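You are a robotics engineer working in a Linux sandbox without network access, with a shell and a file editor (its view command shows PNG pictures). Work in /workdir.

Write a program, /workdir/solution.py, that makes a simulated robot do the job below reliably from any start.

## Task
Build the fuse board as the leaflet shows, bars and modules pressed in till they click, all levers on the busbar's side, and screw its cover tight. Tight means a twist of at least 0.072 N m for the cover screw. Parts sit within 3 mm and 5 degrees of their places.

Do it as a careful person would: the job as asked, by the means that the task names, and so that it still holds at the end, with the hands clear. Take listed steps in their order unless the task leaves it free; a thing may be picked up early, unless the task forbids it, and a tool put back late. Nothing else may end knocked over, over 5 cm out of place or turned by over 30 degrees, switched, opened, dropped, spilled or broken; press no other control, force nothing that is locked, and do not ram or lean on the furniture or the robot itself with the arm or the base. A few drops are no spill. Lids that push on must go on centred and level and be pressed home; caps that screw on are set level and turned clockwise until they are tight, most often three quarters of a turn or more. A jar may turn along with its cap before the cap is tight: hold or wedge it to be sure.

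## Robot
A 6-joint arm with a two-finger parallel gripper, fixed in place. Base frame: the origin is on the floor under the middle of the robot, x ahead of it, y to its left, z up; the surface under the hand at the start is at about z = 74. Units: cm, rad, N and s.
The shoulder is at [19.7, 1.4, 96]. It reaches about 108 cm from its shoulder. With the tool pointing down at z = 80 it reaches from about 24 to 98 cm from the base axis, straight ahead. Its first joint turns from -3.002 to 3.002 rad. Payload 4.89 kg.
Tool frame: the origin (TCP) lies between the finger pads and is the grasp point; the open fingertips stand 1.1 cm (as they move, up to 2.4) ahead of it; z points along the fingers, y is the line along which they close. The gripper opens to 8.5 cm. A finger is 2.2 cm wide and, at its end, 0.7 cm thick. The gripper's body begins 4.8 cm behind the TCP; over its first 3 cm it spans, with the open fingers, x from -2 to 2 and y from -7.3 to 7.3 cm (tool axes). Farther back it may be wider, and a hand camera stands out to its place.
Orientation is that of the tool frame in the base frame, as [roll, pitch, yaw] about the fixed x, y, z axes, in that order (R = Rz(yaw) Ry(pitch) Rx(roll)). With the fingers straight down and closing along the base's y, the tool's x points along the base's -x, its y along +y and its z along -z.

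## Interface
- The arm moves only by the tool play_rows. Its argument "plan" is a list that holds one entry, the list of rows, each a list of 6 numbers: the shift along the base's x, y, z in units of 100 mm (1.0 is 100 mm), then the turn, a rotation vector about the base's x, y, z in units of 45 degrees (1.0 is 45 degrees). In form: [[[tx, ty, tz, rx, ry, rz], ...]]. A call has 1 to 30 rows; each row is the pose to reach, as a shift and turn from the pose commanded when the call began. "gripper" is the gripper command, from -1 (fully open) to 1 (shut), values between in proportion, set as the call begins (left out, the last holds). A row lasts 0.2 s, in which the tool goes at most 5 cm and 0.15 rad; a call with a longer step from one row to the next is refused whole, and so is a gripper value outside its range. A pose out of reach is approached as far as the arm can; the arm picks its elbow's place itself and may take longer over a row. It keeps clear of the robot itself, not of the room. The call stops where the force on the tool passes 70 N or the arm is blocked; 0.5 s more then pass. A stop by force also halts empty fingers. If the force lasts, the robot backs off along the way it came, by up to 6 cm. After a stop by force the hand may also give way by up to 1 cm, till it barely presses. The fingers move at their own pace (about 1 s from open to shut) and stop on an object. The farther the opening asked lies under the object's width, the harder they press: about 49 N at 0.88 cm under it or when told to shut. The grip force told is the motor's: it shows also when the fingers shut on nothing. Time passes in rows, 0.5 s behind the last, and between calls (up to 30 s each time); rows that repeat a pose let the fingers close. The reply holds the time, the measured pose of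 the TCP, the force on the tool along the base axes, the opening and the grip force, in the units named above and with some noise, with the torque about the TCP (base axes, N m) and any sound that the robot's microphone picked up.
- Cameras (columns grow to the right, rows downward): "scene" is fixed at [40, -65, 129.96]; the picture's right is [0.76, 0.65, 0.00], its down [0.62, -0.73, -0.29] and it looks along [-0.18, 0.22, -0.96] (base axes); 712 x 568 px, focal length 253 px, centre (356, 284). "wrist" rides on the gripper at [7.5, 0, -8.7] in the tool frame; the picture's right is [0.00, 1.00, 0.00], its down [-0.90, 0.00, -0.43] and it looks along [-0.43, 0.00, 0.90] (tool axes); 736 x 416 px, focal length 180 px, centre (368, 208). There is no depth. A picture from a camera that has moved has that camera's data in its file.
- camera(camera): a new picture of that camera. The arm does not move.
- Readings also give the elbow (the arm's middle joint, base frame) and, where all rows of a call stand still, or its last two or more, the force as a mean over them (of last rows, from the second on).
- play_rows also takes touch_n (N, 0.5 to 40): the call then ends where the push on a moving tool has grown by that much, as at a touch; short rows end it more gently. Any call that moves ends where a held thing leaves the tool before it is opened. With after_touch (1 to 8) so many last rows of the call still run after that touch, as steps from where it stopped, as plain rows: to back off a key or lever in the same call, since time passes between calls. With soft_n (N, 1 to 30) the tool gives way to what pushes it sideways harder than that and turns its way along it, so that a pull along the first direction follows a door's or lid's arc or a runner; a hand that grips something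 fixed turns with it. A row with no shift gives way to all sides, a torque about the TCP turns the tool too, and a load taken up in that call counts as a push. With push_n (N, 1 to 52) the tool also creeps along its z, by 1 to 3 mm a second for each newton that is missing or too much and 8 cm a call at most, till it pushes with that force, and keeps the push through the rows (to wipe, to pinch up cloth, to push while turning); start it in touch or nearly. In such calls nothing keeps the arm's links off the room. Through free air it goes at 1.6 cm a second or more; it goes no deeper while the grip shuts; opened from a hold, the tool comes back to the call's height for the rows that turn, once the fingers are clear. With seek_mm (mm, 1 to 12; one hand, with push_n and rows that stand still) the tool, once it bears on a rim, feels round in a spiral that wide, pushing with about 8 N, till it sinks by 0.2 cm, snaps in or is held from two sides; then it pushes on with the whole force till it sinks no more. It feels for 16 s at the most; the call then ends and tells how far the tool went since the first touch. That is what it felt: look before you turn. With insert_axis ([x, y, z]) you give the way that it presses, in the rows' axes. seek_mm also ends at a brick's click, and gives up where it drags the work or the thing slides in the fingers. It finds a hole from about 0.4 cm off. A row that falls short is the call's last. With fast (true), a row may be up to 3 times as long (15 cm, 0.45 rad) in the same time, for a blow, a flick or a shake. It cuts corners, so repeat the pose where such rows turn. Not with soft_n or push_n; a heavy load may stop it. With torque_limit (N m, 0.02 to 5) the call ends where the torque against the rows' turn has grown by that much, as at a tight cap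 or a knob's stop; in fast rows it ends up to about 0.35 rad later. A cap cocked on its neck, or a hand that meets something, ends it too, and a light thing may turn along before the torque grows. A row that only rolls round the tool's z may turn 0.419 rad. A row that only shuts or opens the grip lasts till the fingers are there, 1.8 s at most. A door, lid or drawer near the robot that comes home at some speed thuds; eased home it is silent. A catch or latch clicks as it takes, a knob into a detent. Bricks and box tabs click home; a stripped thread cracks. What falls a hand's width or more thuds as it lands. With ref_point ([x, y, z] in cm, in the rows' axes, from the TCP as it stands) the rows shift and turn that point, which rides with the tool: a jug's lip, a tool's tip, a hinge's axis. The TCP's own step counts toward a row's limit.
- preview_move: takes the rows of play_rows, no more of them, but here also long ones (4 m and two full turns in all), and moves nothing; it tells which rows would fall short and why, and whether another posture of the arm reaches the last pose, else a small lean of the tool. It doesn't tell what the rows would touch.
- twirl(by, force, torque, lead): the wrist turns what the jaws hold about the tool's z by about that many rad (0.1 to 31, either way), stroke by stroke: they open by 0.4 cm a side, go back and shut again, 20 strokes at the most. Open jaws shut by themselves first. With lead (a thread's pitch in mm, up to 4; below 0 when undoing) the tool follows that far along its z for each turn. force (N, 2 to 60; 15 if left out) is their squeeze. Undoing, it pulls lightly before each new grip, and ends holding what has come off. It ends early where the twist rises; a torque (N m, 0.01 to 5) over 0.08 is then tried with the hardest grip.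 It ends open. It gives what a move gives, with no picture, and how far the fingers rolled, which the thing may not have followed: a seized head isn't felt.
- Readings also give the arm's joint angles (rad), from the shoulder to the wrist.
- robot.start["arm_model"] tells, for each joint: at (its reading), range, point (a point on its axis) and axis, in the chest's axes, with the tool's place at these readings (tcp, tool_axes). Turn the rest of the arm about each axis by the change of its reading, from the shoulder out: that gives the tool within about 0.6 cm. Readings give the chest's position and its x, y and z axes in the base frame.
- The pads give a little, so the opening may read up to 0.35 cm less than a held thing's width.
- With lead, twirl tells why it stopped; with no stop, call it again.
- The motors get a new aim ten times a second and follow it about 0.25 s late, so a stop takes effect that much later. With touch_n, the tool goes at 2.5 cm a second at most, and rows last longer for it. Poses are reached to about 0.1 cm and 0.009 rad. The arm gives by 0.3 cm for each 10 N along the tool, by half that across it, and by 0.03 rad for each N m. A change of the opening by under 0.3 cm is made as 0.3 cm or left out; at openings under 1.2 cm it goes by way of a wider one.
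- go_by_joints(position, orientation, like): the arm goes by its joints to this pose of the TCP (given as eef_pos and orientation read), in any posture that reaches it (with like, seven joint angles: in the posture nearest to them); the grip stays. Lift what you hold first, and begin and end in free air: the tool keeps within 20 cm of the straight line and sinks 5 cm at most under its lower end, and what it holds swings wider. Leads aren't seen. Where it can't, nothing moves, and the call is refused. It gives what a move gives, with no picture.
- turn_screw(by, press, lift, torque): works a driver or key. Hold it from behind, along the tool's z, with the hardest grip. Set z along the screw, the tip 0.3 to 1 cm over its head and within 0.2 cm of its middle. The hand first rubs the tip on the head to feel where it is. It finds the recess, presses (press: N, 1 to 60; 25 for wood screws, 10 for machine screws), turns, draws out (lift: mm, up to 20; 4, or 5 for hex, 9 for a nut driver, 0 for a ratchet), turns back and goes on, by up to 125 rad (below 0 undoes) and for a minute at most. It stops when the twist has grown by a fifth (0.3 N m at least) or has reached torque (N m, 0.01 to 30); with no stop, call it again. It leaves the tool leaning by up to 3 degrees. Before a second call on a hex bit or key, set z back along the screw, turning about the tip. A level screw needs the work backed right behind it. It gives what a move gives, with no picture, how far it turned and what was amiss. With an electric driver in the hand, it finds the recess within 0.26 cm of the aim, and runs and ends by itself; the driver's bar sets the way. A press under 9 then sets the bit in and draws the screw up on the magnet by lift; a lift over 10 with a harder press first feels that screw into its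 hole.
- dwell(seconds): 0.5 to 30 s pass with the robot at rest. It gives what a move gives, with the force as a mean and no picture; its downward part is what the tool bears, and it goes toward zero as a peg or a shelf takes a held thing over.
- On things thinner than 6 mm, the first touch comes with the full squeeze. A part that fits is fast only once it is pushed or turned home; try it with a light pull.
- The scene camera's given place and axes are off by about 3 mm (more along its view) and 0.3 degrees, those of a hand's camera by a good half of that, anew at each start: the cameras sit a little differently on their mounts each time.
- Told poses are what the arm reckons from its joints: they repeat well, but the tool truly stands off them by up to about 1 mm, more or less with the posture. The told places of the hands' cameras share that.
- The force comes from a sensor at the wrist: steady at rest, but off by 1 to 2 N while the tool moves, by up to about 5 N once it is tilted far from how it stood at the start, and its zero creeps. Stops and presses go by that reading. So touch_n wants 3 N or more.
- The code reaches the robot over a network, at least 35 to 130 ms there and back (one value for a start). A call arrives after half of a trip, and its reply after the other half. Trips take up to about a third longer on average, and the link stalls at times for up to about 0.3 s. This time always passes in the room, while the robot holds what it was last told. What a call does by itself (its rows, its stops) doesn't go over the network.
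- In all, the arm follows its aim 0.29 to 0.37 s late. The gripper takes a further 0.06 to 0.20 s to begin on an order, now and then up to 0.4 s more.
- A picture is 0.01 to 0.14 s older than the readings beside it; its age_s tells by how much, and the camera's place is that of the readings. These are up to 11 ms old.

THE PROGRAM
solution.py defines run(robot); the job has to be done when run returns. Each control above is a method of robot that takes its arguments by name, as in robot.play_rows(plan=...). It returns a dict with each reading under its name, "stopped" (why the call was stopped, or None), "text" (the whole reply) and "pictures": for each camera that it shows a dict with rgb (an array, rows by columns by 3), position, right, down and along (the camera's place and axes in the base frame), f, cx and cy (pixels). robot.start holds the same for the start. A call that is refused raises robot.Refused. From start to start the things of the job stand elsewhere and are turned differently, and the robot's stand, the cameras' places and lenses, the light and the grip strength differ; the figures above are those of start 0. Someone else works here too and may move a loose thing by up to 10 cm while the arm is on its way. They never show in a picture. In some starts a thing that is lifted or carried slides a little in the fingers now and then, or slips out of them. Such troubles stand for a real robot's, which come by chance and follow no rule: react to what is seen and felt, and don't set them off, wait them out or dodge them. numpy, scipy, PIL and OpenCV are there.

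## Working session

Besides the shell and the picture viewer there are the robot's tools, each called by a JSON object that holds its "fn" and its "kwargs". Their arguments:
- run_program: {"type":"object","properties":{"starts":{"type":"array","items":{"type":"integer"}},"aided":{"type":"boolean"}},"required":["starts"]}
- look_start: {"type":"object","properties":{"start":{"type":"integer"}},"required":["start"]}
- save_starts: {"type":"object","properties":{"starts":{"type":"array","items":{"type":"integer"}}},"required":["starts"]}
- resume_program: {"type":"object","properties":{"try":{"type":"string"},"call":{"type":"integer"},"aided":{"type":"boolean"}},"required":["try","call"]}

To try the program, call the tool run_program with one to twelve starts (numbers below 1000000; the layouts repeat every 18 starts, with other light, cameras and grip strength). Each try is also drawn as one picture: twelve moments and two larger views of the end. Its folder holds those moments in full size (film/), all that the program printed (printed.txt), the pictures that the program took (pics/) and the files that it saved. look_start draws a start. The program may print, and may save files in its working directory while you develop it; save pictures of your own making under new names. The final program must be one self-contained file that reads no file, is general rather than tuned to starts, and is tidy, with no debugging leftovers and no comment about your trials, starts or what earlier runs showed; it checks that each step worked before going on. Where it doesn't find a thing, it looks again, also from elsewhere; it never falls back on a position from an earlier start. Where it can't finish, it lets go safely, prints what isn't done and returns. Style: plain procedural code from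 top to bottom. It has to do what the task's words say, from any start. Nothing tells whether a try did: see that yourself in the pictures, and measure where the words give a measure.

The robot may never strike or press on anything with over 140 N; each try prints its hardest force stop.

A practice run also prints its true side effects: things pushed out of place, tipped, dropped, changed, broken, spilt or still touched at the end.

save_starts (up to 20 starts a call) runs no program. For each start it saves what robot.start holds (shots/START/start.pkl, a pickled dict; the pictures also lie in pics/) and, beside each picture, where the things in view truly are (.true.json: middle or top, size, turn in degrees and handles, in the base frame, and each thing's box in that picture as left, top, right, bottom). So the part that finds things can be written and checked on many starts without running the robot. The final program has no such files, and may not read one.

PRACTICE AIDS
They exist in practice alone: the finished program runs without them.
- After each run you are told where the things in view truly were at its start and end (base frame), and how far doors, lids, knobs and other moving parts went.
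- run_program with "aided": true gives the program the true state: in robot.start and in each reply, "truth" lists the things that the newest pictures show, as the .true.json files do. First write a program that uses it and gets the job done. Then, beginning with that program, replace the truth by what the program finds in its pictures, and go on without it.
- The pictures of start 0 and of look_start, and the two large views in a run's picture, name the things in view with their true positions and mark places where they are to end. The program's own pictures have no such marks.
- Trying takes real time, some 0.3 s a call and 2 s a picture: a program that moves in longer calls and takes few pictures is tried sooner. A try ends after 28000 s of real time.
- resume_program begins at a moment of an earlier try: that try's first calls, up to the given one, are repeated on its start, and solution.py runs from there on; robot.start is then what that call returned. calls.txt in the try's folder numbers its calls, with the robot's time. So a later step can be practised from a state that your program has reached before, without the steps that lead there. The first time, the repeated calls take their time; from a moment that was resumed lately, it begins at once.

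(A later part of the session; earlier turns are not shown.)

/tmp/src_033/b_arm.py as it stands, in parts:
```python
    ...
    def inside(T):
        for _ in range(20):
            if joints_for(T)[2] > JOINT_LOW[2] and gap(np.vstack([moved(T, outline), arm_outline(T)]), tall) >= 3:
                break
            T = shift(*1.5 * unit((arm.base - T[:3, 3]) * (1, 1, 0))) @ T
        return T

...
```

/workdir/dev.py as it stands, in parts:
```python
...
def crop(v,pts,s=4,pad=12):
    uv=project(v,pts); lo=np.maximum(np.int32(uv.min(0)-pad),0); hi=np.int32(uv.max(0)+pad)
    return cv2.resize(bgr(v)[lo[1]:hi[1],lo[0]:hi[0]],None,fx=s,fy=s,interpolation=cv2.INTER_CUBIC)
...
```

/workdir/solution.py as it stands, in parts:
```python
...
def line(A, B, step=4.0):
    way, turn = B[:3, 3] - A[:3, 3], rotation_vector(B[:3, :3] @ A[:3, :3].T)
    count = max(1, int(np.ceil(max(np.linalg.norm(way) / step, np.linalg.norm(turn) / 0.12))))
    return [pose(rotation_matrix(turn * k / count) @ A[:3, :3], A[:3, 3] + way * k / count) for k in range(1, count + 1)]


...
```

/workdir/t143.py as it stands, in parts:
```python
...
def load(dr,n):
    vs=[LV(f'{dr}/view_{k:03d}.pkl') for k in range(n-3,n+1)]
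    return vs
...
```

{"fn": "run_program", "kwargs": {"starts": [200,201,202,203,204,205,206,207,208,209]}}

```text
start 200: the program ran to its end; ended at 3098 s after 1266 calls; force stops 0; side effects: none; picture: runs/062_start200/film.png
truly, at the start (base frame, cm): fuse board case middle [63.9, -38.5, 77.7], turned -133.0 degrees; cable entry middle [34.4, -46.6, 75.7], turned 12.0 degrees; cable entry middle [51.2, -20.2, 75.7], turned 1.0 degrees; fuse board cover middle [96.1, -17.0, 75.3], turned 54.0 degrees; earth bar middle [17.2, -58.2, 74.6], turned 129.0 degrees; neutral bar middle [30.1, -58.3, 74.6], turned -112.0 degrees; busbar middle [51.2, -27.1, 75.3], turned -130.0 degrees; main switch middle [46.1, -52.7, 75.8], turned 174.0 degrees; earth leakage switch middle [56.2, -74.1, 75.8], turned 39.0 degrees; orange lever breaker middle [25.5, -63.8, 77.9], turned -139.0 degrees; orange lever breaker middle [54.6, -60.5, 77.9], turned -102.0 degrees; blue lever breaker middle [38.3, -54.4, 77.9], turned -137.0 degrees; blue lever breaker middle [37.8, -75.2, 77.9], turned -103.0 degrees; green lever breaker middle [44.1, -65.6, 77.9], turned -137.0 degrees; green lever breaker middle [40.1, -68.3, 77.9], turned -131.0 degrees; blanking module middle [63.8, -16.1, 74.9], turned -166.0 degrees
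truly, at the end (base frame, cm): fuse board case middle [63.9, -38.5, 77.7], turned -133.0 degrees; fuse board cover middle [63.9, -38.6, 81.9], turned -133.0 degrees; main switch middle [58.4, -44.5, 80.4], turned -133.0 degrees; earth leakage switch middle [60.8, -41.8, 80.4], turned -133.0 degrees; orange lever breaker middle [62.6, -39.9, 80.4], turned -133.0 degrees; orange lever breaker middle [63.9, -38.5, 80.4], turned -133.0 degrees; blue lever breaker middle [65.1, -37.2, 80.4], turned -133.0 degrees; blue lever breaker middle [66.3, -35.9, 80.4], turned -133.0 degrees; green lever breaker middle [67.5, -34.6, 80.4], turned -133.0 degrees; green lever breaker middle [68.8, -33.3, 80.4], turned -133.0 degrees; blanking module middle [70.0, -31.9, 80.0], turned 47.0 degrees; yellow screwdriver middle [82.1, -5.1, 75.5], turned -139.0 degrees; screw holder middle [77.8, 0.7, 74.6], turned -135.0 degrees
The fuse board is built, its cover is screwed tight, and the screwdriver is back in its place.

start 201: the program ran to its end; ended at 4282 s after 1647 calls; force stops 0; side effects: none; picture: runs/062_start201/film.png
truly, at the start (base frame, cm): fuse board case middle [68.4, -45.2, 77.7], turned -137.0 degrees; cable entry middle [73.1, -14.1, 75.7], turned -10.0 degrees; cable entry middle [66.3, -22.5, 75.7], turned 52.0 degrees; fuse board cover middle [98.5, -24.1, 75.3], turned -125.0 degrees; earth bar middle [34.4, -57.6, 74.6], turned 28.0 degrees; neutral bar middle [20.4, -73.9, 74.6], turned 75.0 degrees; busbar middle [45.5, -45.6, 74.6], turned -132.0 degrees; main switch middle [47.6, -55.1, 75.8], turned -127.0 degrees; earth leakage switch middle [33.7, -85.2, 75.8], turned -61.0 degrees; orange lever breaker middle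 [28.6, -66.5, 77.9], turned -133.0 degrees; orange lever breaker middle [71.5, -68.5, 77.9], turned -123.0 degrees; blue lever breaker middle [47.7, -74.3, 77.9], turned -155.0 degrees; blue lever breaker middle [38.8, -75.7, 77.9], turned -145.0 degrees; green lever breaker middle [65.1, -82.9, 77.9], turned -144.0 degrees; green lever breaker middle [39.0, -67.1, 77.9], turned -154.0 degrees; blanking module middle [84.0, -54.8, 74.9], turned 10.0 degrees
truly, at the end (base frame, cm): fuse board case middle [68.5, -45.3, 77.7], turned -137.0 degrees; fuse board cover middle [68.5, -45.4, 81.9], turned -137.0 degrees; main switch middle [62.5, -50.8, 80.4], turned -137.0 degrees; earth leakage switch middle [65.2, -48.4, 80.4], turned -137.0 degrees; orange lever breaker middle [67.1, -46.5, 80.4], turned -137.0 degrees; orange lever breaker middle [68.5, -45.3, 80.4], turned -137.0 degrees; blue lever breaker middle [71.1, -42.8, 80.4], turned -137.0 degrees; blue lever breaker middle [69.8, -44.1, 80.4], turned -137.0 degrees; green lever breaker middle [73.7, -40.4, 80.4], turned -137.0 degrees; green lever breaker middle [72.4, -41.6, 80.4], turned -137.0 degrees; blanking module middle [75.1, -39.2, 80.0], turned -137.0 degrees; cover screw middle [77.0, -37.3, 81.3], turned 41.0 degrees; yellow screwdriver middle [84.4, -15.7, 75.5], turned -135.0 degrees; screw holder middle [81.3, -9.9, 74.6], turned -135.0 degrees
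Trouble: the neutral bar slipped.
Trouble: the earth bar slipped.
Trouble: the earth leakage switch slipped.
Trouble: the blanking module slipped.
Trouble: the cover slipped.
Trouble: the screwdriver is sliding out of the fingers.
Trouble: the screwdriver slipped.
The fuse board is built, its cover is screwed tight, and the screwdriver is back in its place.

start 202: the program ran to its end; ended at 5045 s after 1770 calls; force stops 1, the hardest at 70 N; side effects: none; picture: runs/062_start202/film.png
truly, at the start (base frame, cm): fuse board case middle [65.4, -38.3, 77.7], turned -134.0 degrees; cable entry middle [45.1, -35.2, 75.7], turned -117.0 degrees; cable entry middle [52.3, -23.3, 75.7], turned 178.0 degrees; fuse board cover middle [91.9, -19.6, 75.3], turned -138.0 degrees; earth bar middle [19.9, -64.3, 74.6], turned 5.0 degrees; neutral bar middle [55.7, -77.4, 74.6], turned -55.0 degrees; busbar middle [33.8, -48.7, 74.6], turned -159.0 degrees; main switch middle [52.5, -53.6, 77.9], turned 52.0 degrees; earth leakage switch middle [58.4, -67.5, 75.8], turned -57.0 degrees; orange lever breaker middle [29.8, -67.5, 77.9], turned -132.0 degrees; orange lever breaker middle [48.0, -58.6, 77.9], turned -134.0 degrees; blue lever breaker middle [41.2, -58.2, 77.9], turned -132.0 degrees; blue lever breaker middle [36.8, -76.9, 77.9], turned -101.0 degrees; green lever breaker middle [45.3, -67.8, 77.9], turned -140.0 degrees; green lever breaker middle [34.3, -63.4, 77.9], turned -131.0 degrees; blanking module middle [58.2, -17.7, 74.9], turned -130.0 degrees
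truly, at the end (base frame, cm): fuse board case middle [64.9, -38.0, 77.7], turned -132.0 degrees; fuse board cover middle [64.9, -38.1, 81.9], turned -132.0 degrees; main switch middle [59.5, -44.0, 80.4], turned -132.0 degrees; earth leakage switch middle [61.9, -41.3, 80.4], turned -132.0 degrees; orange lever breaker middle [63.7, -39.3, 80.4], turned -132.0 degrees; orange lever breaker middle [64.9, -38.0, 80.4], turned -132.0 degrees; blue lever breaker middle [66.1, -36.7, 80.4], turned -132.0 degrees; blue lever breaker middle [67.4, -35.3, 80.4], turned -132.0 degrees; green lever breaker middle [69.8, -32.7, 80.4], turned -132.0 degrees; green lever breaker middle [68.6, -34.0, 80.4], turned -132.0 degrees; blanking module middle [71.0, -31.3, 80.0], turned 48.0 degrees; yellow screwdriver middle [83.8, -5.7, 75.5], turned -136.0 degrees; screw holder middle [77.8, 0.7, 74.6], turned -135.0 degrees
Trouble: the busbar slipped.
Trouble: the busbar slipped.
Trouble: the screw slipped.
Trouble: the screwdriver is sliding out of the fingers.
The fuse board is built, its cover is screwed tight, and the screwdriver is back in its place.

start 203: the program ran to its end; ended at 3832 s after 1503 calls; force stops 0; side effects: none; picture: runs/062_start203/film.png
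truly, at the start (base frame, cm): fuse board case middle [49.4, -51.2, 77.7], turned -135.0 degrees; cable entry middle [29.2, -62.4, 75.7], turned 167.0 degrees; cable entry middle [78.5, -8.6, 75.7], turned 147.0 degrees; fuse board cover middle [84.2, -29.0, 75.3], turned 36.0 degrees; earth bar middle [36.4, -81.3, 74.6], turned -38.0 degrees; neutral bar middle [24.4, -56.7, 74.6], turned 86.0 degrees; busbar middle [38.0, -40.8, 74.6], turned -144.0 degrees; main switch middle [8.5, -79.9, 75.8], turned 14.0 degrees; earth leakage switch middle [17.6, -91.2, 75.8], turned 177.0 degrees; orange lever breaker middle [18.4, -78.3, 77.9], turned -124.0 degrees; orange lever breaker middle [42.9, -73.1, 77.9], turned -163.0 degrees; blue lever breaker middle [26.2, -67.7, 77.9], turned -135.0 degrees; blue lever breaker middle [30.8, -96.2, 77.9], turned -111.0 degrees; green lever breaker middle [35.0, -90.9, 77.9], turned -111.0 degrees; green lever breaker middle [14.9, -65.5, 77.9], turned -123.0 degrees; blanking module middle [54.1, -25.5, 74.9], turned 33.0 degrees
truly, at the end (base frame, cm): fuse board case middle [49.4, -51.3, 77.7], turned -135.0 degrees; fuse board cover middle [49.5, -51.3, 81.9], turned -135.0 degrees; main switch middle [43.7, -57.0, 80.4], turned -135.0 degrees; earth leakage switch middle [46.2, -54.4, 80.4], turned -135.0 degrees; orange lever breaker middle [48.1, -52.5, 80.4], turned -135.0 degrees; orange lever breaker middle [49.4, -51.3, 80.4], turned -135.0 degrees; blue lever breaker middle [50.7, -50.0, 80.4], turned -135.0 degrees; blue lever breaker middle [52.0, -48.7, 80.4], turned -135.0 degrees; green lever breaker middle [54.5, -46.2, 80.4], turned -135.0 degrees; green lever breaker middle [53.2, -47.4, 80.4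], turned -135.0 degrees; blanking module middle [55.8, -44.9, 80.0], turned 45.0 degrees; cover screw middle [57.7, -43.0, 81.3], turned 85.0 degrees; yellow screwdriver middle [70.7, -19.3, 75.5], turned -133.0 degrees; screw holder middle [63.6, -13.4, 74.6], turned -135.0 degrees
Trouble: the busbar slipped.
Trouble: the neutral bar slipped.
Trouble: the neutral bar slipped.
Trouble: the neutral bar is no longer where it was seen.
Trouble: the neutral bar is no longer where it was seen.
Trouble: the main switch slipped.
The fuse board is built, its cover is screwed tight, and the screwdriver is back in its place.

start 204: the program ran to its end; ended at 4562 s after 1509 calls; force stops 0; side effects: none; picture: runs/062_start204/film.png
truly, at the start (base frame, cm): fuse board case middle [55.9, -52.0, 77.7], turned -141.0 degrees; cable entry middle [50.9, -30.0, 75.7], turned 73.0 degrees; cable entry middle [60.7, -28.5, 75.7], turned 101.0 degrees; fuse board cover middle [88.1, -27.5, 75.3], turned 157.0 degrees; earth bar middle [29.2, -51.8, 74.6], turned -15.0 degrees; neutral bar middle [16.6, -67.0, 74.6], turned 179.0 degrees; busbar middle [40.4, -42.2, 74.6], turned -118.0 degrees; main switch middle [34.4, -60.5, 77.9], turned -133.0 degrees; earth leakage switch middle [17.3, -86.0, 75.8], turned 4.0 degrees; orange lever breaker middle [20.7, -58.5, 77.9], turned -162.0 degrees; orange lever breaker middle [47.3, -70.3, 77.9], turned -131.0 degrees; blue lever breaker middle [29.7, -65.2, 77.9], turned -126.0 degrees; blue lever breaker middle [40.9, -79.0, 77.9], turned -136.0 degrees; green lever breaker middle [39.5, -88.7, 77.9], turned -140.0 degrees; green lever breaker middle [27.6, -78.6, 77.9], turned -126.0 degrees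; blanking module middle [55.3, -19.7, 74.9], turned 117.0 degrees
truly, at the end (base frame, cm): fuse board case middle [55.9, -52.0, 77.7], turned -141.0 degrees; fuse board cover middle [56.0, -52.0, 81.9], turned -141.0 degrees; main switch middle [49.6, -57.1, 80.4], turned -141.0 degrees; earth leakage switch middle [52.4, -54.9, 80.4], turned -141.0 degrees; orange lever breaker middle [54.5, -53.2, 80.4], turned -141.0 degrees; orange lever breaker middle [55.9, -52.0, 80.4], turned -141.0 degrees; blue lever breaker middle [57.4, -50.9, 80.4], turned -142.0 degrees; blue lever breaker middle [58.8, -49.8, 80.4], turned -142.0 degrees; green lever breaker middle [61.6, -47.6, 80.4], turned -141.0 degrees; green lever breaker middle [60.2, -48.7, 80.4], turned -141.0 degrees; blanking module middle [63.0, -46.4, 80.0], turned -141.0 degrees; cover screw middle [65.1, -44.7, 81.3], turned 32.0 degrees; yellow screwdriver middle [73.0, -13.0, 75.5], turned -139.0 degrees; screw holder middle [67.2, -9.9, 74.6], turned -135.0 degrees
Trouble: the neutral bar is no longer where it was seen.
Trouble: the earth bar is no longer where it was seen.
The fuse board is built, its cover is screwed tight, and the screwdriver is back in its place.

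start 205: the program ran to its end; ended at 4901 s after 1818 calls; force stops 0; side effects: none; picture: runs/062_start205/film.png
truly, at the start (base frame, cm): fuse board case middle [57.8, -34.9, 77.7], turned -143.0 degrees; cable entry middle [63.7, -8.5, 75.7], turned -113.0 degrees; cable entry middle [50.7, -13.2, 75.7], turned 140.0 degrees; fuse board cover middle [89.2, -7.9, 75.3], turned 38.0 degrees; earth bar middle [27.3, -44.6, 74.6], turned -48.0 degrees; neutral bar middle [13.2, -54.6, 74.6], turned -170.0 degrees; busbar middle [40.2, -24.6, 74.6], turned 50.0 degrees; main switch middle [32.5, -39.8, 77.9], turned -148.0 degrees; earth leakage switch middle [23.8, -71.1, 75.8], turned 88.0 degrees; orange lever breaker middle [27.4, -57.4, 77.9], turned -133.0 degrees; orange lever breaker middle [42.0, -47.5, 77.9], turned -117.0 degrees; blue lever breaker middle [37.3, -49.9, 77.9], turned -127.0 degrees; blue lever breaker middle [49.5, -67.6, 77.9], turned -148.0 degrees; green lever breaker middle [34.8, -67.6, 77.9], turned -103.0 degrees; green lever breaker middle [36.0, -59.4, 77.9], turned -145.0 degrees; blanking module middle [56.5, -5.5, 74.9], turned -2.0 degrees
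truly, at the end (base frame, cm): fuse board case middle [57.7, -35.1, 77.7], turned -143.0 degrees; cable entry middle [68.4, -39.4, 79.7], turned -143.0 degrees; fuse board cover middle [57.8, -35.1, 81.9], turned -143.0 degrees; main switch middle [51.2, -39.9, 80.4], turned -143.0 degrees; earth leakage switch middle [54.1, -37.8, 80.4], turned -143.0 degrees; orange lever breaker middle [57.7, -35.1, 80.4], turned -143.0 degrees; orange lever breaker middle [56.3, -36.1, 80.4], turned -144.0 degrees; blue lever breaker middle [59.2, -34.0, 80.4], turned -143.0 degrees; blue lever breaker middle [60.6, -32.9, 80.4], turned -143.0 degrees; green lever breaker middle [63.5, -30.8, 80.4], turned -143.0 degrees; green lever breaker middle [62.1, -31.9, 80.4], turned -143.0 degrees; blanking module middle [65.0, -29.7, 80.0], turned -144.0 degrees; yellow screwdriver middle [73.1, 2.3, 75.5], turned -135.0 degrees; screw holder middle [70.7, 7.8, 74.6], turned -135.0 degrees
Trouble: the earth leakage switch slipped.
Trouble: the blue lever breaker did not go into its place.
Trouble: the screw slipped.
Trouble: the screw slipped.
Trouble: the screwdriver is sliding out of the fingers.
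Trouble: the screwdriver is sliding out of the fingers.
The fuse board is built, its cover is screwed tight, and the screwdriver is back in its place.

start 206: the program ran to its end; ended at 3100 s after 1217 calls; force stops 0; side effects: none; picture: runs/062_start206/film.png
truly, at the start (base frame, cm): fuse board case middle [57.7, -45.4, 77.7], turned -138.0 degrees; cable entry middle [65.3, -19.1, 75.7], turned -123.0 degrees; cable entry middle [69.1, -9.2, 75.7], turned -122.0 degrees; fuse board cover middle [95.1, -20.3, 75.3], turned 125.0 degrees; earth bar middle [21.2, -56.7, 74.6], turned -76.0 degrees; neutral bar middle [36.5, -39.9, 74.6], turned 137.0 degrees; busbar middle [46.7, -34.0, 75.3], turned -124.0 degrees; main switch middle [29.5, -49.5, 75.8], turned -110.0 degrees; earth leakage switch middle [19.7, -71.0, 75.8], turned -130.0 degrees; orange lever breaker middle [28.0, -67.4, 77.9], turned -153.0 degrees; orange lever breaker middle [42.3, -57.2, 77.9], turned -132.0 degrees; blue lever breaker middle [41.5, -66.1, 77.9], turned -135.0 degrees; blue lever breaker middle [43.2, -83.7, 77.9], turned -131.0 degrees; green lever breaker middle [41.9, -74.5, 77.9], turned -157.0 degrees; green lever breaker middle [30.8, -63.1, 77.9], turned -135.0 degrees; blanking module middle [81.5, -32.2, 74.9], turned -31.0 degrees
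truly, at the end (base frame, cm): fuse board case middle [57.7, -45.4, 77.7], turned -138.0 degrees; fuse board cover middle [57.7, -45.3, 81.9], turned -138.0 degrees; main switch middle [51.7, -50.9, 80.4], turned -138.0 degrees; earth leakage switch middle [54.3, -48.5, 80.4], turned -138.0 degrees; orange lever breaker middle [57.7, -45.4, 80.4], turned -138.0 degrees; orange lever breaker middle [56.3, -46.6, 80.4], turned -138.0 degrees; blue lever breaker middle [59.0, -44.2, 80.4], turned -138.0 degrees; blue lever breaker middle [60.4, -43.0, 80.4], turned -138.0 degrees; green lever breaker middle [63.0, -40.6, 80.4], turned -138.0 degrees; green lever breaker middle [61.7, -41.8, 80.4], turned -138.0 degrees; blanking module middle [64.4, -39.4, 80.0], turned -138.0 degrees; cover screw middle [66.4, -37.6, 81.3], turned 63.0 degrees; yellow screwdriver middle [76.7, -9.3, 75.5], turned -131.0 degrees; screw holder middle [74.2, -2.8, 74.6], turned -135.0 degrees
The fuse board is built, its cover is screwed tight, and the screwdriver is back in its place.

start 207: the program ran to its end; ended at 3187 s after 1235 calls; force stops 0; side effects: none; picture: runs/062_start207/film.png
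truly, at the start (base frame, cm): fuse board case middle [63.3, -44.6, 77.7], turned -138.0 degrees; cable entry middle [60.2, -26.4, 75.7], turned -112.0 degrees; cable entry middle [52.8, -23.8, 75.7], turned 43.0 degrees; fuse board cover middle [85.0, -21.8, 75.3], turned -129.0 degrees; earth bar middle [28.8, -47.6, 74.6], turned -24.0 degrees; neutral bar middle [40.1, -93.4, 74.6], turned 98.0 degrees; busbar middle [42.0, -38.0, 74.6], turned 86.0 degrees; main switch middle [14.9, -68.1, 75.8], turned 15.0 degrees; earth leakage switch middle [20.0, -55.0, 75.8], turned 124.0 degrees; orange lever breaker middle [29.3, -65.6, 77.9], turned -135.0 degrees; orange lever breaker middle [50.4, -61.0, 77.9], turned -139.0 degrees; blue lever breaker middle [35.3, -57.3, 77.9], turned -120.0 degrees; blue lever breaker middle [28.2, -70.9, 77.9], turned -129.0 degrees; green lever breaker middle [38.6, -73.1, 77.9], turned -114.0 degrees; green lever breaker middle [32.4, -61.8, 77.9], turned -137.0 degrees; blanking module middle [62.9, -7.2, 74.9], turned 98.0 degrees
truly, at the end (base frame, cm): fuse board case middle [63.3, -44.7, 77.7], turned -138.0 degrees; fuse board cover middle [63.3, -44.7, 81.9], turned -137.0 degrees; main switch middle [57.4, -50.2, 80.4], turned -138.0 degrees; earth leakage switch middle [60.0, -47.8, 80.4], turned -138.0 degrees; orange lever breaker middle [62.0, -45.9, 80.4], turned -138.0 degrees; orange lever breaker middle [63.3, -44.7, 80.4], turned -138.0 degrees; blue lever breaker middle [64.7, -43.5, 80.4], turned -138.0 degrees; blue lever breaker middle [66.0, -42.3, 80.4], turned -138.0 degrees; green lever breaker middle [68.7, -39.9, 80.4], turned -138.0 degrees; green lever breaker middle [67.3, -41.1, 80.4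], turned -138.0 degrees; blanking module middle [70.0, -38.7, 80.0], turned 42.0 degrees; cover screw middle [72.0, -36.8, 81.3], turned 74.0 degrees; yellow screwdriver middle [77.3, -8.0, 75.5], turned -135.0 degrees; screw holder middle [74.2, -2.8, 74.6], turned -135.0 degrees
The fuse board is built, its cover is screwed tight, and the screwdriver is back in its place.

start 208: the program ran to its end; ended at 3252 s after 1237 calls; force stops 0; side effects: none; picture: runs/062_start208/film.png
truly, at the start (base frame, cm): fuse board case middle [60.8, -51.4, 77.7], turned -135.0 degrees; cable entry middle [47.9, -38.5, 75.7], turned 27.0 degrees; cable entry middle [62.3, -21.9, 75.7], turned -119.0 degrees; fuse board cover middle [88.6, -28.8, 75.3], turned -149.0 degrees; earth bar middle [32.5, -57.8, 74.6], turned -44.0 degrees; neutral bar middle [17.4, -80.5, 74.6], turned 101.0 degrees; busbar middle [40.0, -37.0, 74.6], turned 46.0 degrees; main switch middle [41.9, -62.4, 77.9], turned -147.0 degrees; earth leakage switch middle [49.4, -84.5, 75.8], turned 163.0 degrees; orange lever breaker middle [27.3, -75.7, 77.9], turned -143.0 degrees; orange lever breaker middle [49.7, -70.5, 77.9], turned -125.0 degrees; blue lever breaker middle [38.0, -66.8, 77.9], turned -140.0 degrees; blue lever breaker middle [27.5, -82.0, 77.9], turned -137.0 degrees; green lever breaker middle [42.1, -86.4, 77.9], turned -130.0 degrees; green lever breaker middle [28.2, -68.9, 77.9], turned -111.0 degrees; blanking module middle [56.4, -30.9, 74.9], turned -118.0 degrees
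truly, at the end (base frame, cm): fuse board case middle [60.7, -51.5, 77.7], turned -135.0 degrees; fuse board cover middle [60.7, -51.5, 81.9], turned -135.0 degrees; main switch middle [55.0, -57.2, 80.4], turned -135.0 degrees; earth leakage switch middle [57.5, -54.7, 80.4], turned -135.0 degrees; orange lever breaker middle [59.4, -52.7, 80.4], turned -135.0 degrees; orange lever breaker middle [60.7, -51.5, 80.4], turned -135.0 degrees; blue lever breaker middle [62.0, -50.2, 80.4], turned -135.0 degrees; blue lever breaker middle [63.3, -48.9, 80.4], turned -135.0 degrees; green lever breaker middle [64.5, -47.7, 80.4], turned -135.0 degrees; green lever breaker middle [65.8, -46.4, 80.4], turned -135.0 degrees; blanking module middle [67.1, -45.1, 80.0], turned 45.0 degrees; cover screw middle [69.0, -43.2, 81.3], turned 82.0 degrees; yellow screwdriver middle [76.3, -16.3, 75.5], turned -132.0 degrees; screw holder middle [74.2, -9.9, 74.6], turned -135.0 degrees
The fuse board is built, its cover is screwed tight, and the screwdriver is back in its place.

start 209: the program ran to its end; ended at 5050 s after 2066 calls; force stops 0; side effects: none; picture: runs/062_start209/film.png
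truly, at the start (base frame, cm): fuse board case middle [63.4, -35.5, 77.7], turned -135.0 degrees; cable entry middle [44.9, -30.2, 75.7], turned 119.0 degrees; cable entry middle [94.0, 8.0, 75.7], turned -126.0 degrees; fuse board cover middle [93.4, -17.3, 75.3], turned -143.0 degrees; earth bar middle [40.4, -38.5, 74.6], turned 127.0 degrees; neutral bar middle [33.9, -82.2, 74.6], turned 63.0 degrees; busbar middle [48.4, -49.5, 74.6], turned -63.0 degrees; main switch middle [23.6, -55.5, 75.8], turned -49.0 degrees; earth leakage switch middle [66.8, -57.2, 75.8], turned 117.0 degrees; orange lever breaker middle [34.1, -63.8, 77.9], turned -139.0 degrees; orange lever breaker middle [48.2, -61.2, 77.9], turned -107.0 degrees; blue lever breaker middle [37.6, -50.8, 77.9], turned -118.0 degrees; blue lever breaker middle [41.7, -73.9, 77.9], turned -136.0 degrees; green lever breaker middle [45.1, -68.8, 77.9], turned -157.0 degrees; green lever breaker middle [37.0, -57.9, 77.9], turned -137.0 degrees; blanking module middle [59.8, -15.9, 74.9], turned -124.0 degrees
truly, at the end (base frame, cm): fuse board case middle [63.5, -35.4, 77.7], turned -135.0 degrees; fuse board cover middle [63.5, -35.4, 81.9], turned -135.0 degrees; main switch middle [57.8, -41.2, 80.4], turned -135.0 degrees; earth leakage switch middle [60.3, -38.6, 80.4], turned -135.0 degrees; orange lever breaker middle [62.2, -36.7, 80.4], turned -135.0 degrees; orange lever breaker middle [63.5, -35.4, 80.4], turned -135.0 degrees; blue lever breaker middle [64.8, -34.1, 80.4], turned -135.0 degrees; blue lever breaker middle [66.0, -32.9, 80.4], turned -135.0 degrees; green lever breaker middle [68.6, -30.3, 80.4], turned -135.0 degrees; green lever breaker middle [67.3, -31.6,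 80.4], turned -135.0 degrees; blanking module middle [69.8, -29.0, 80.0], turned -135.0 degrees; cover screw middle [71.7, -27.1, 81.3], turned -26.0 degrees; yellow screwdriver middle [80.2, -6.5, 75.5], turned -138.0 degrees; screw holder middle [77.8, 0.7, 74.6], turned -135.0 degrees
Trouble: the busbar slipped.
Trouble: the busbar slipped.
Trouble: the busbar slipped.
Trouble: the busbar slipped.
Trouble: the busbar slipped.
Trouble: the neutral bar slipped.
Trouble: the earth bar slipped.
Trouble: the cable entry did not go into its place.
Trouble: the blue lever breaker slipped.
Trouble: the blanking module slipped.
Trouble: the blanking module slipped.
Trouble: the screw slipped.
The fuse board is built, its cover is screwed tight, and the screwdriver is back in its place.
```

```bash
cd /workdir; cmp solution.py runs/062_start209/solution.py && echo same; python exp/endcover.py 062 200 201 202 203 204 205 206 207 208 209; cp v/a.png v/b.png
python - <<'E'
from PIL import Image,ImageDraw
import numpy as np,glob,os,json
ends={200:(82.1,-5.1,-139),201:(84.4,-15.7,-135),202:(83.8,-5.7,-136),203:(70.7,-19.3,-133),204:(73.0,-13.0,-139),205:(73.1,2.3,-135),206:(76.7,-9.3,-131),207:(77.3,-8.0,-135),208:(76.3,-16.3,-132),209:(80.2,-6.5,-138)}
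def proj(c,p):
    d=np.array(p)-c['position']; z=d@c['along']
    return np.array([c['cx']+c['f']*(d@c['right'])/z,c['cy']+c['f']*(d@c['down'])/z]),z
tiles=[]
for s,(x,y,a) in ends.items():
    fs=sorted(glob.glob(f'runs/062_start{s}/pics/*_wrist.png'),key=lambda f:int(os.path.basename(f).split('_')[0]))[:22]
    best=None
    for f in fs:
        c=json.load(open(f[:-3]+'json')); u,z=proj(c,(x,y,75.5))
        if z>5 and 100<u[0]<636 and 50<u[1]<200 and (best is None or z<best[0]): best=z,f,c,u
    if best is None: print(s,'none'); tiles.append(np.zeros((200,200,3),'uint8')); continue
    z,f,c,u=best; im=Image.open(f).convert('RGB'); d=ImageDraw.Draw(im)
    ring=[tuple(proj(c,(x+5*np.cos(t),y+5*np.sin(t),75.5))[0]) for t in np.linspace(0,2*np.pi,30)]
    d.line(ring,fill='cyan'); e=np.array([np.cos(np.radians(a)),np.sin(np.radians(a)),0])*10.3
    d.line([tuple(proj(c,np.array((x,y,75.5))+k*e)[0]) for k in(-1,1)],fill='red')
    r=int(180*14/z); t=im.crop((u[0]-r,u[1]-r,u[0]+r,u[1]+r)).resize((200,200)); ImageDraw.Draw(t).text((2,2),f'{s}:'+os.path.basename(f)[:-10],fill='red'); tiles.append(np.array(t))
Image.fromarray(np.vstack([np.hstack(tiles[:5]),np.hstack(tiles[5:])])).save('v/a.png')
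E
```

```text
same
```

View /workdir/v/b.png

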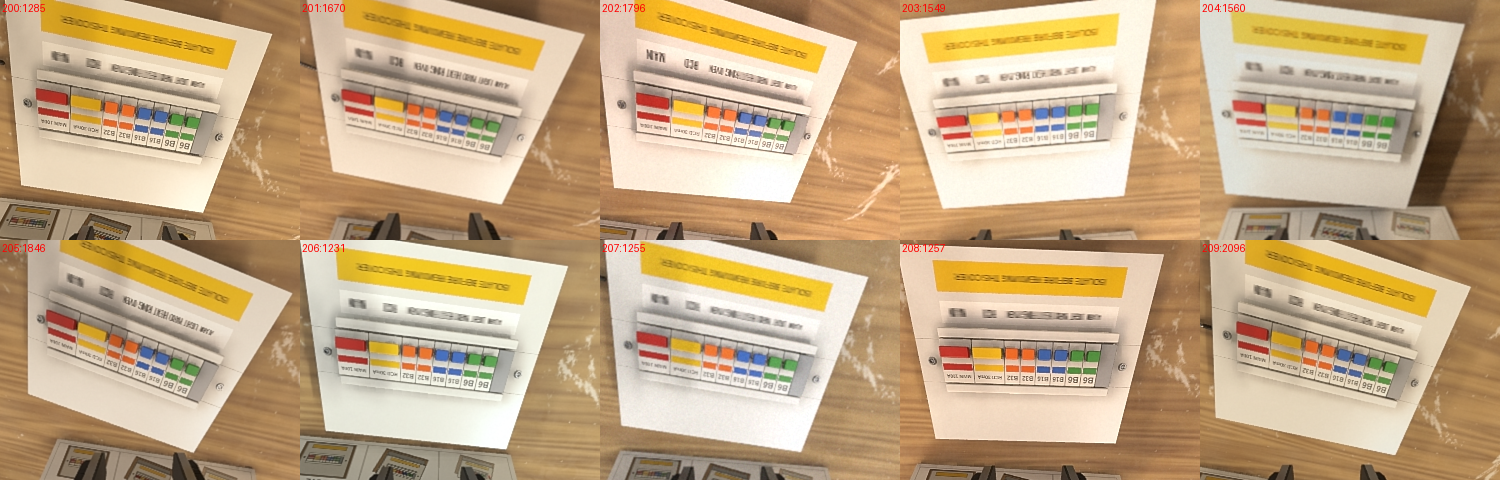

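View /workdir/v/a.png

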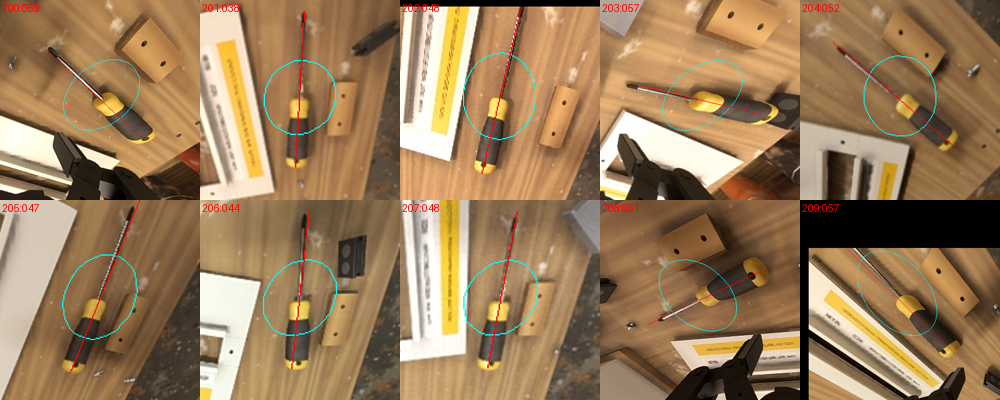

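```bash
cd /workdir; cat > exp/inside.py <<'E'
from PIL import Image,ImageDraw
import numpy as np,glob,os,json,cv2
cases={200:(63.9,-38.5,-133),201:(68.5,-45.3,-137),202:(64.9,-38.0,-132),203:(49.4,-51.3,-135),204:(55.9,-52.0,-141),205:(57.7,-35.1,-143),206:(57.7,-45.4,-138),207:(63.3,-44.7,-138),208:(60.7,-51.5,-135),209:(63.5,-35.4,-135)}
def ortho(f,case,z):
    c=json.load(open(f[:-3]+'json')); x,y,a=case; a=np.radians(a)
    X,Y=np.meshgrid(np.linspace(-15,15,300),np.linspace(13,-11,240))
    P=np.stack([x+X*np.cos(a)-Y*np.sin(a),y+X*np.sin(a)+Y*np.cos(a),X*0+74+z],-1)-c['position']
    d=P@c['along']
    if d.min()<3: return None,c
    u=c['cx']+c['f']*(P@c['right'])/d-.5; v=c['cy']+c['f']*(P@c['down'])/d-.5
    if u.min()<0 or u.max()>736 or v.min()<-25 or v.max()>300: return None,c
    return cv2.remap(np.array(Image.open(f).convert('RGB')),u.astype('f4'),v.astype('f4'),cv2.INTER_CUBIC),c
tiles=[]
for s,case in cases.items():
    fs=sorted(glob.glob(f'runs/062_start{s}/pics/*_wrist.png'),key=lambda f:int(os.path.basename(f).split('_')[0]))
    good=[]
    for f in fs:
        o,c=ortho(f,case,4.5)
        if o is None: continue
        h=cv2.cvtColor(o,cv2.COLOR_RGB2HSV)
        green=((h[40:90,40:150,0]>45)&(h[40:90,40:150,0]<85)&(h[40:90,40:150,1]>80)).sum()
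        dark=(h[10:50,:,2]<70).sum()
        if green>120 and dark>300: good.append((f,o,c))
    f,o,c=min(good[-4:],key=lambda g:np.hypot(g[2]['position'][0]-case[0],g[2]['position'][1]-case[1]))
    t=Image.fromarray(o); ImageDraw.Draw(t).text((2,2),f'{s}:'+os.path.basename(f)[:-10],fill='red'); tiles.append(np.array(t))
Image.fromarray(np.vstack([np.hstack(tiles[:5]),np.hstack(tiles[5:])])).save('v/a.png')
E
python exp/inside.py; python lint.py; grep -n "open(\|import " solution.py
```

```text
unused top ['run']
world set only set() read only set()
arm set only set() read only set()
lines 2281 longest 158 comments []
suspects []
2:from functools import lru_cache
3:from itertools import takewhile
5:import cv2
6:import numpy as np
7:from numpy.lib.stride_tricks import sliding_window_view
8:from scipy.ndimage import distance_transform_edt, gaussian_filter1d
9:from scipy.spatial.transform import Rotation
```

View /workdir/v/a.png

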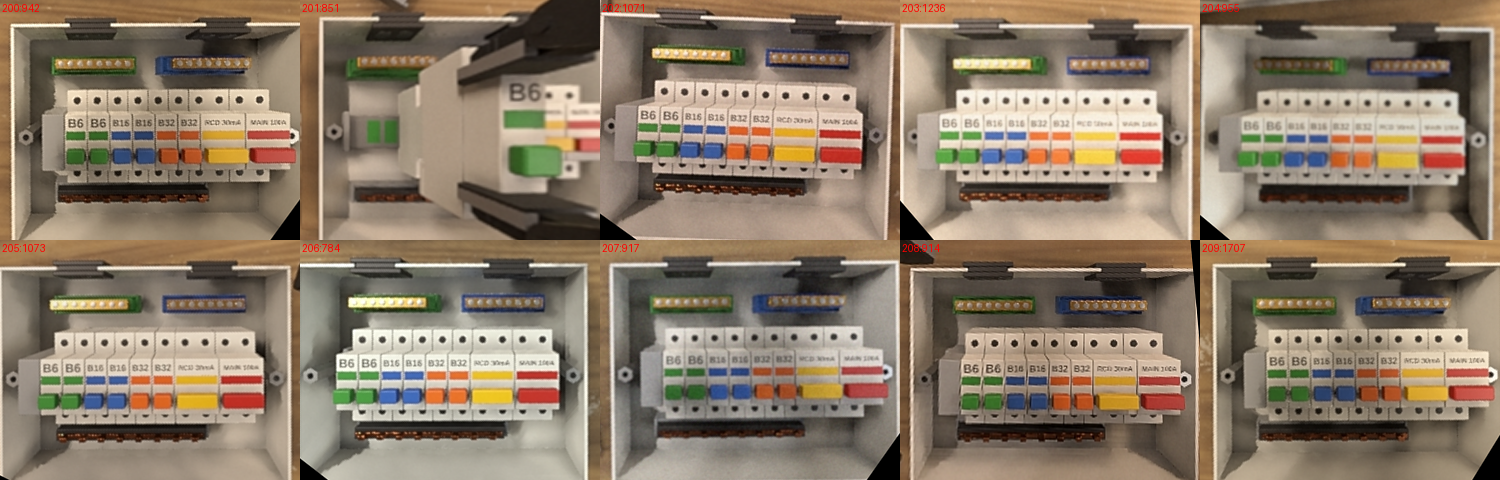

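```bash
cd /workdir; python - <<'E'
src=open('exp/inside.py').read().split('tiles=[]')[0]
exec(src)
fs=sorted(glob.glob('runs/062_start201/pics/*_wrist.png'),key=lambda f:int(os.path.basename(f).split('_')[0]))
t=[]
for f in fs:
    n=int(os.path.basename(f).split('_')[0])
    if n<=851: continue
    o,c=ortho(f,cases[201],4.5)
    if o is None: continue
    im=Image.fromarray(o); ImageDraw.Draw(im).text((2,2),str(n),fill='red'); t.append(np.array(im))
print(len(t)); t=t[:10]
while len(t)<10: t.append(t[0]*0)
Image.fromarray(np.vstack([np.hstack(t[:5]),np.hstack(t[5:])])).save('v/a.png')
ends={200:[(58.4,-44.5),(60.8,-41.8),(62.6,-39.9),(63.9,-38.5),(65.1,-37.2),(66.3,-35.9),(67.5,-34.6),(68.8,-33.3),(70.0,-31.9),(63.9,-38.6)],
201:[(62.5,-50.8),(65.2,-48.4),(67.1,-46.5),(68.5,-45.3),(69.8,-44.1),(71.1,-42.8),(72.4,-41.6),(73.7,-40.4),(75.1,-39.2),(68.5,-45.4)],
202:[(59.5,-44.0),(61.9,-41.3),(63.7,-39.3),(64.9,-38.0),(66.1,-36.7),(67.4,-35.3),(68.6,-34.0),(69.8,-32.7),(71.0,-31.3),(64.9,-38.1)],
203:[(43.7,-57.0),(46.2,-54.4),(48.1,-52.5),(49.4,-51.3),(50.7,-50.0),(52.0,-48.7),(53.2,-47.4),(54.5,-46.2),(55.8,-44.9),(49.5,-51.3)],
204:[(49.6,-57.1),(52.4,-54.9),(54.5,-53.2),(55.9,-52.0),(57.4,-50.9),(58.8,-49.8),(60.2,-48.7),(61.6,-47.6),(63.0,-46.4),(56.0,-52.0)],
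205:[(51.2,-39.9),(54.1,-37.8),(56.3,-36.1),(57.7,-35.1),(59.2,-34.0),(60.6,-32.9),(62.1,-31.9),(63.5,-30.8),(65.0,-29.7),(57.8,-35.1)],
206:[(51.7,-50.9),(54.3,-48.5),(56.3,-46.6),(57.7,-45.4),(59.0,-44.2),(60.4,-43.0),(61.7,-41.8),(63.0,-40.6),(64.4,-39.4),(57.7,-45.3)],
207:[(57.4,-50.2),(60.0,-47.8),(62.0,-45.9),(63.3,-44.7),(64.7,-43.5),(66.0,-42.3),(67.3,-41.1),(68.7,-39.9),(70.0,-38.7),(63.3,-44.7)],
208:[(55.0,-57.2),(57.5,-54.7),(59.4,-52.7),(60.7,-51.5),(62.0,-50.2),(63.3,-48.9),(64.5,-47.7),(65.8,-46.4),(67.1,-45.1),(60.7,-51.5)],
209:[(57.8,-41.2),(60.3,-38.6),(62.2,-36.7),(63.5,-35.4),(64.8,-34.1),(66.0,-32.9),(67.3,-31.6),(68.6,-30.3),(69.8,-29.0),(63.5,-35.4)]}
xs=np.array([8.1,4.5,1.8,0,-1.8,-3.6,-5.4,-7.2,-9,0])
for s,p in ends.items():
    x,y,a=cases[s]; a=np.radians(a)
    want=np.array([x,y])+xs[:,None]*[np.cos(a),np.sin(a)]
    print(s,'largest offset mm',round(10*np.linalg.norm(np.array(p)-want,axis=1).max(),1))
E
```

```text
17
200 largest offset mm 1.1
201 largest offset mm 1.0
202 largest offset mm 1.0
203 largest offset mm 1.0
204 largest offset mm 1.7
205 largest offset mm 1.1
206 largest offset mm 1.0
207 largest offset mm 1.4
208 largest offset mm 0.8
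209 largest offset mm 0.8
```

View /workdir/v/a.png

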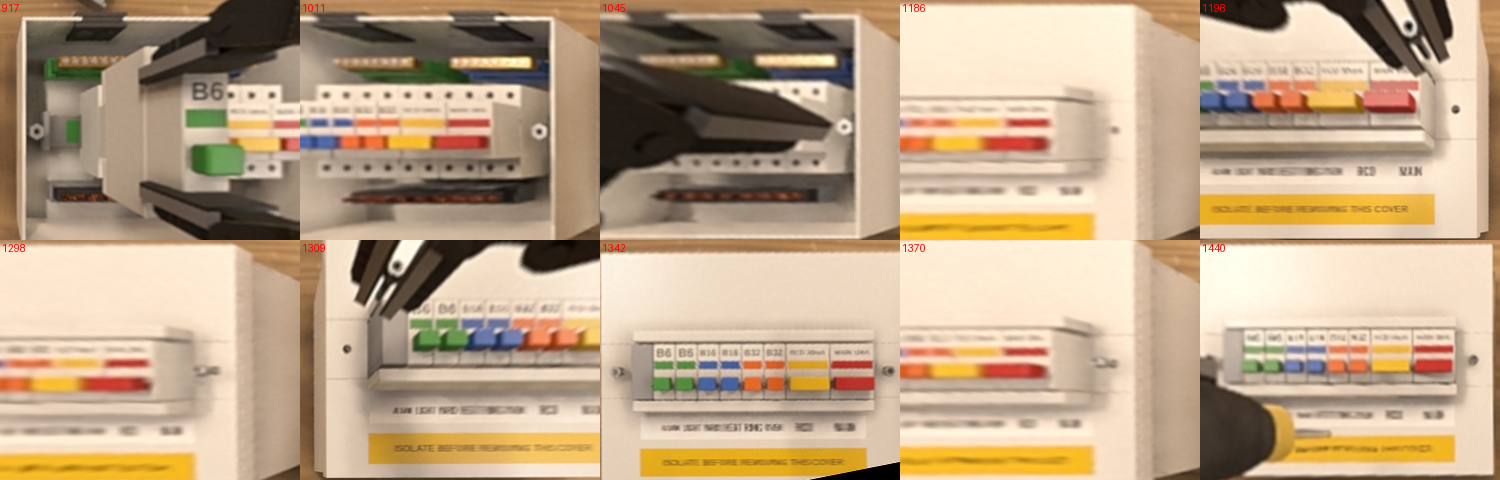

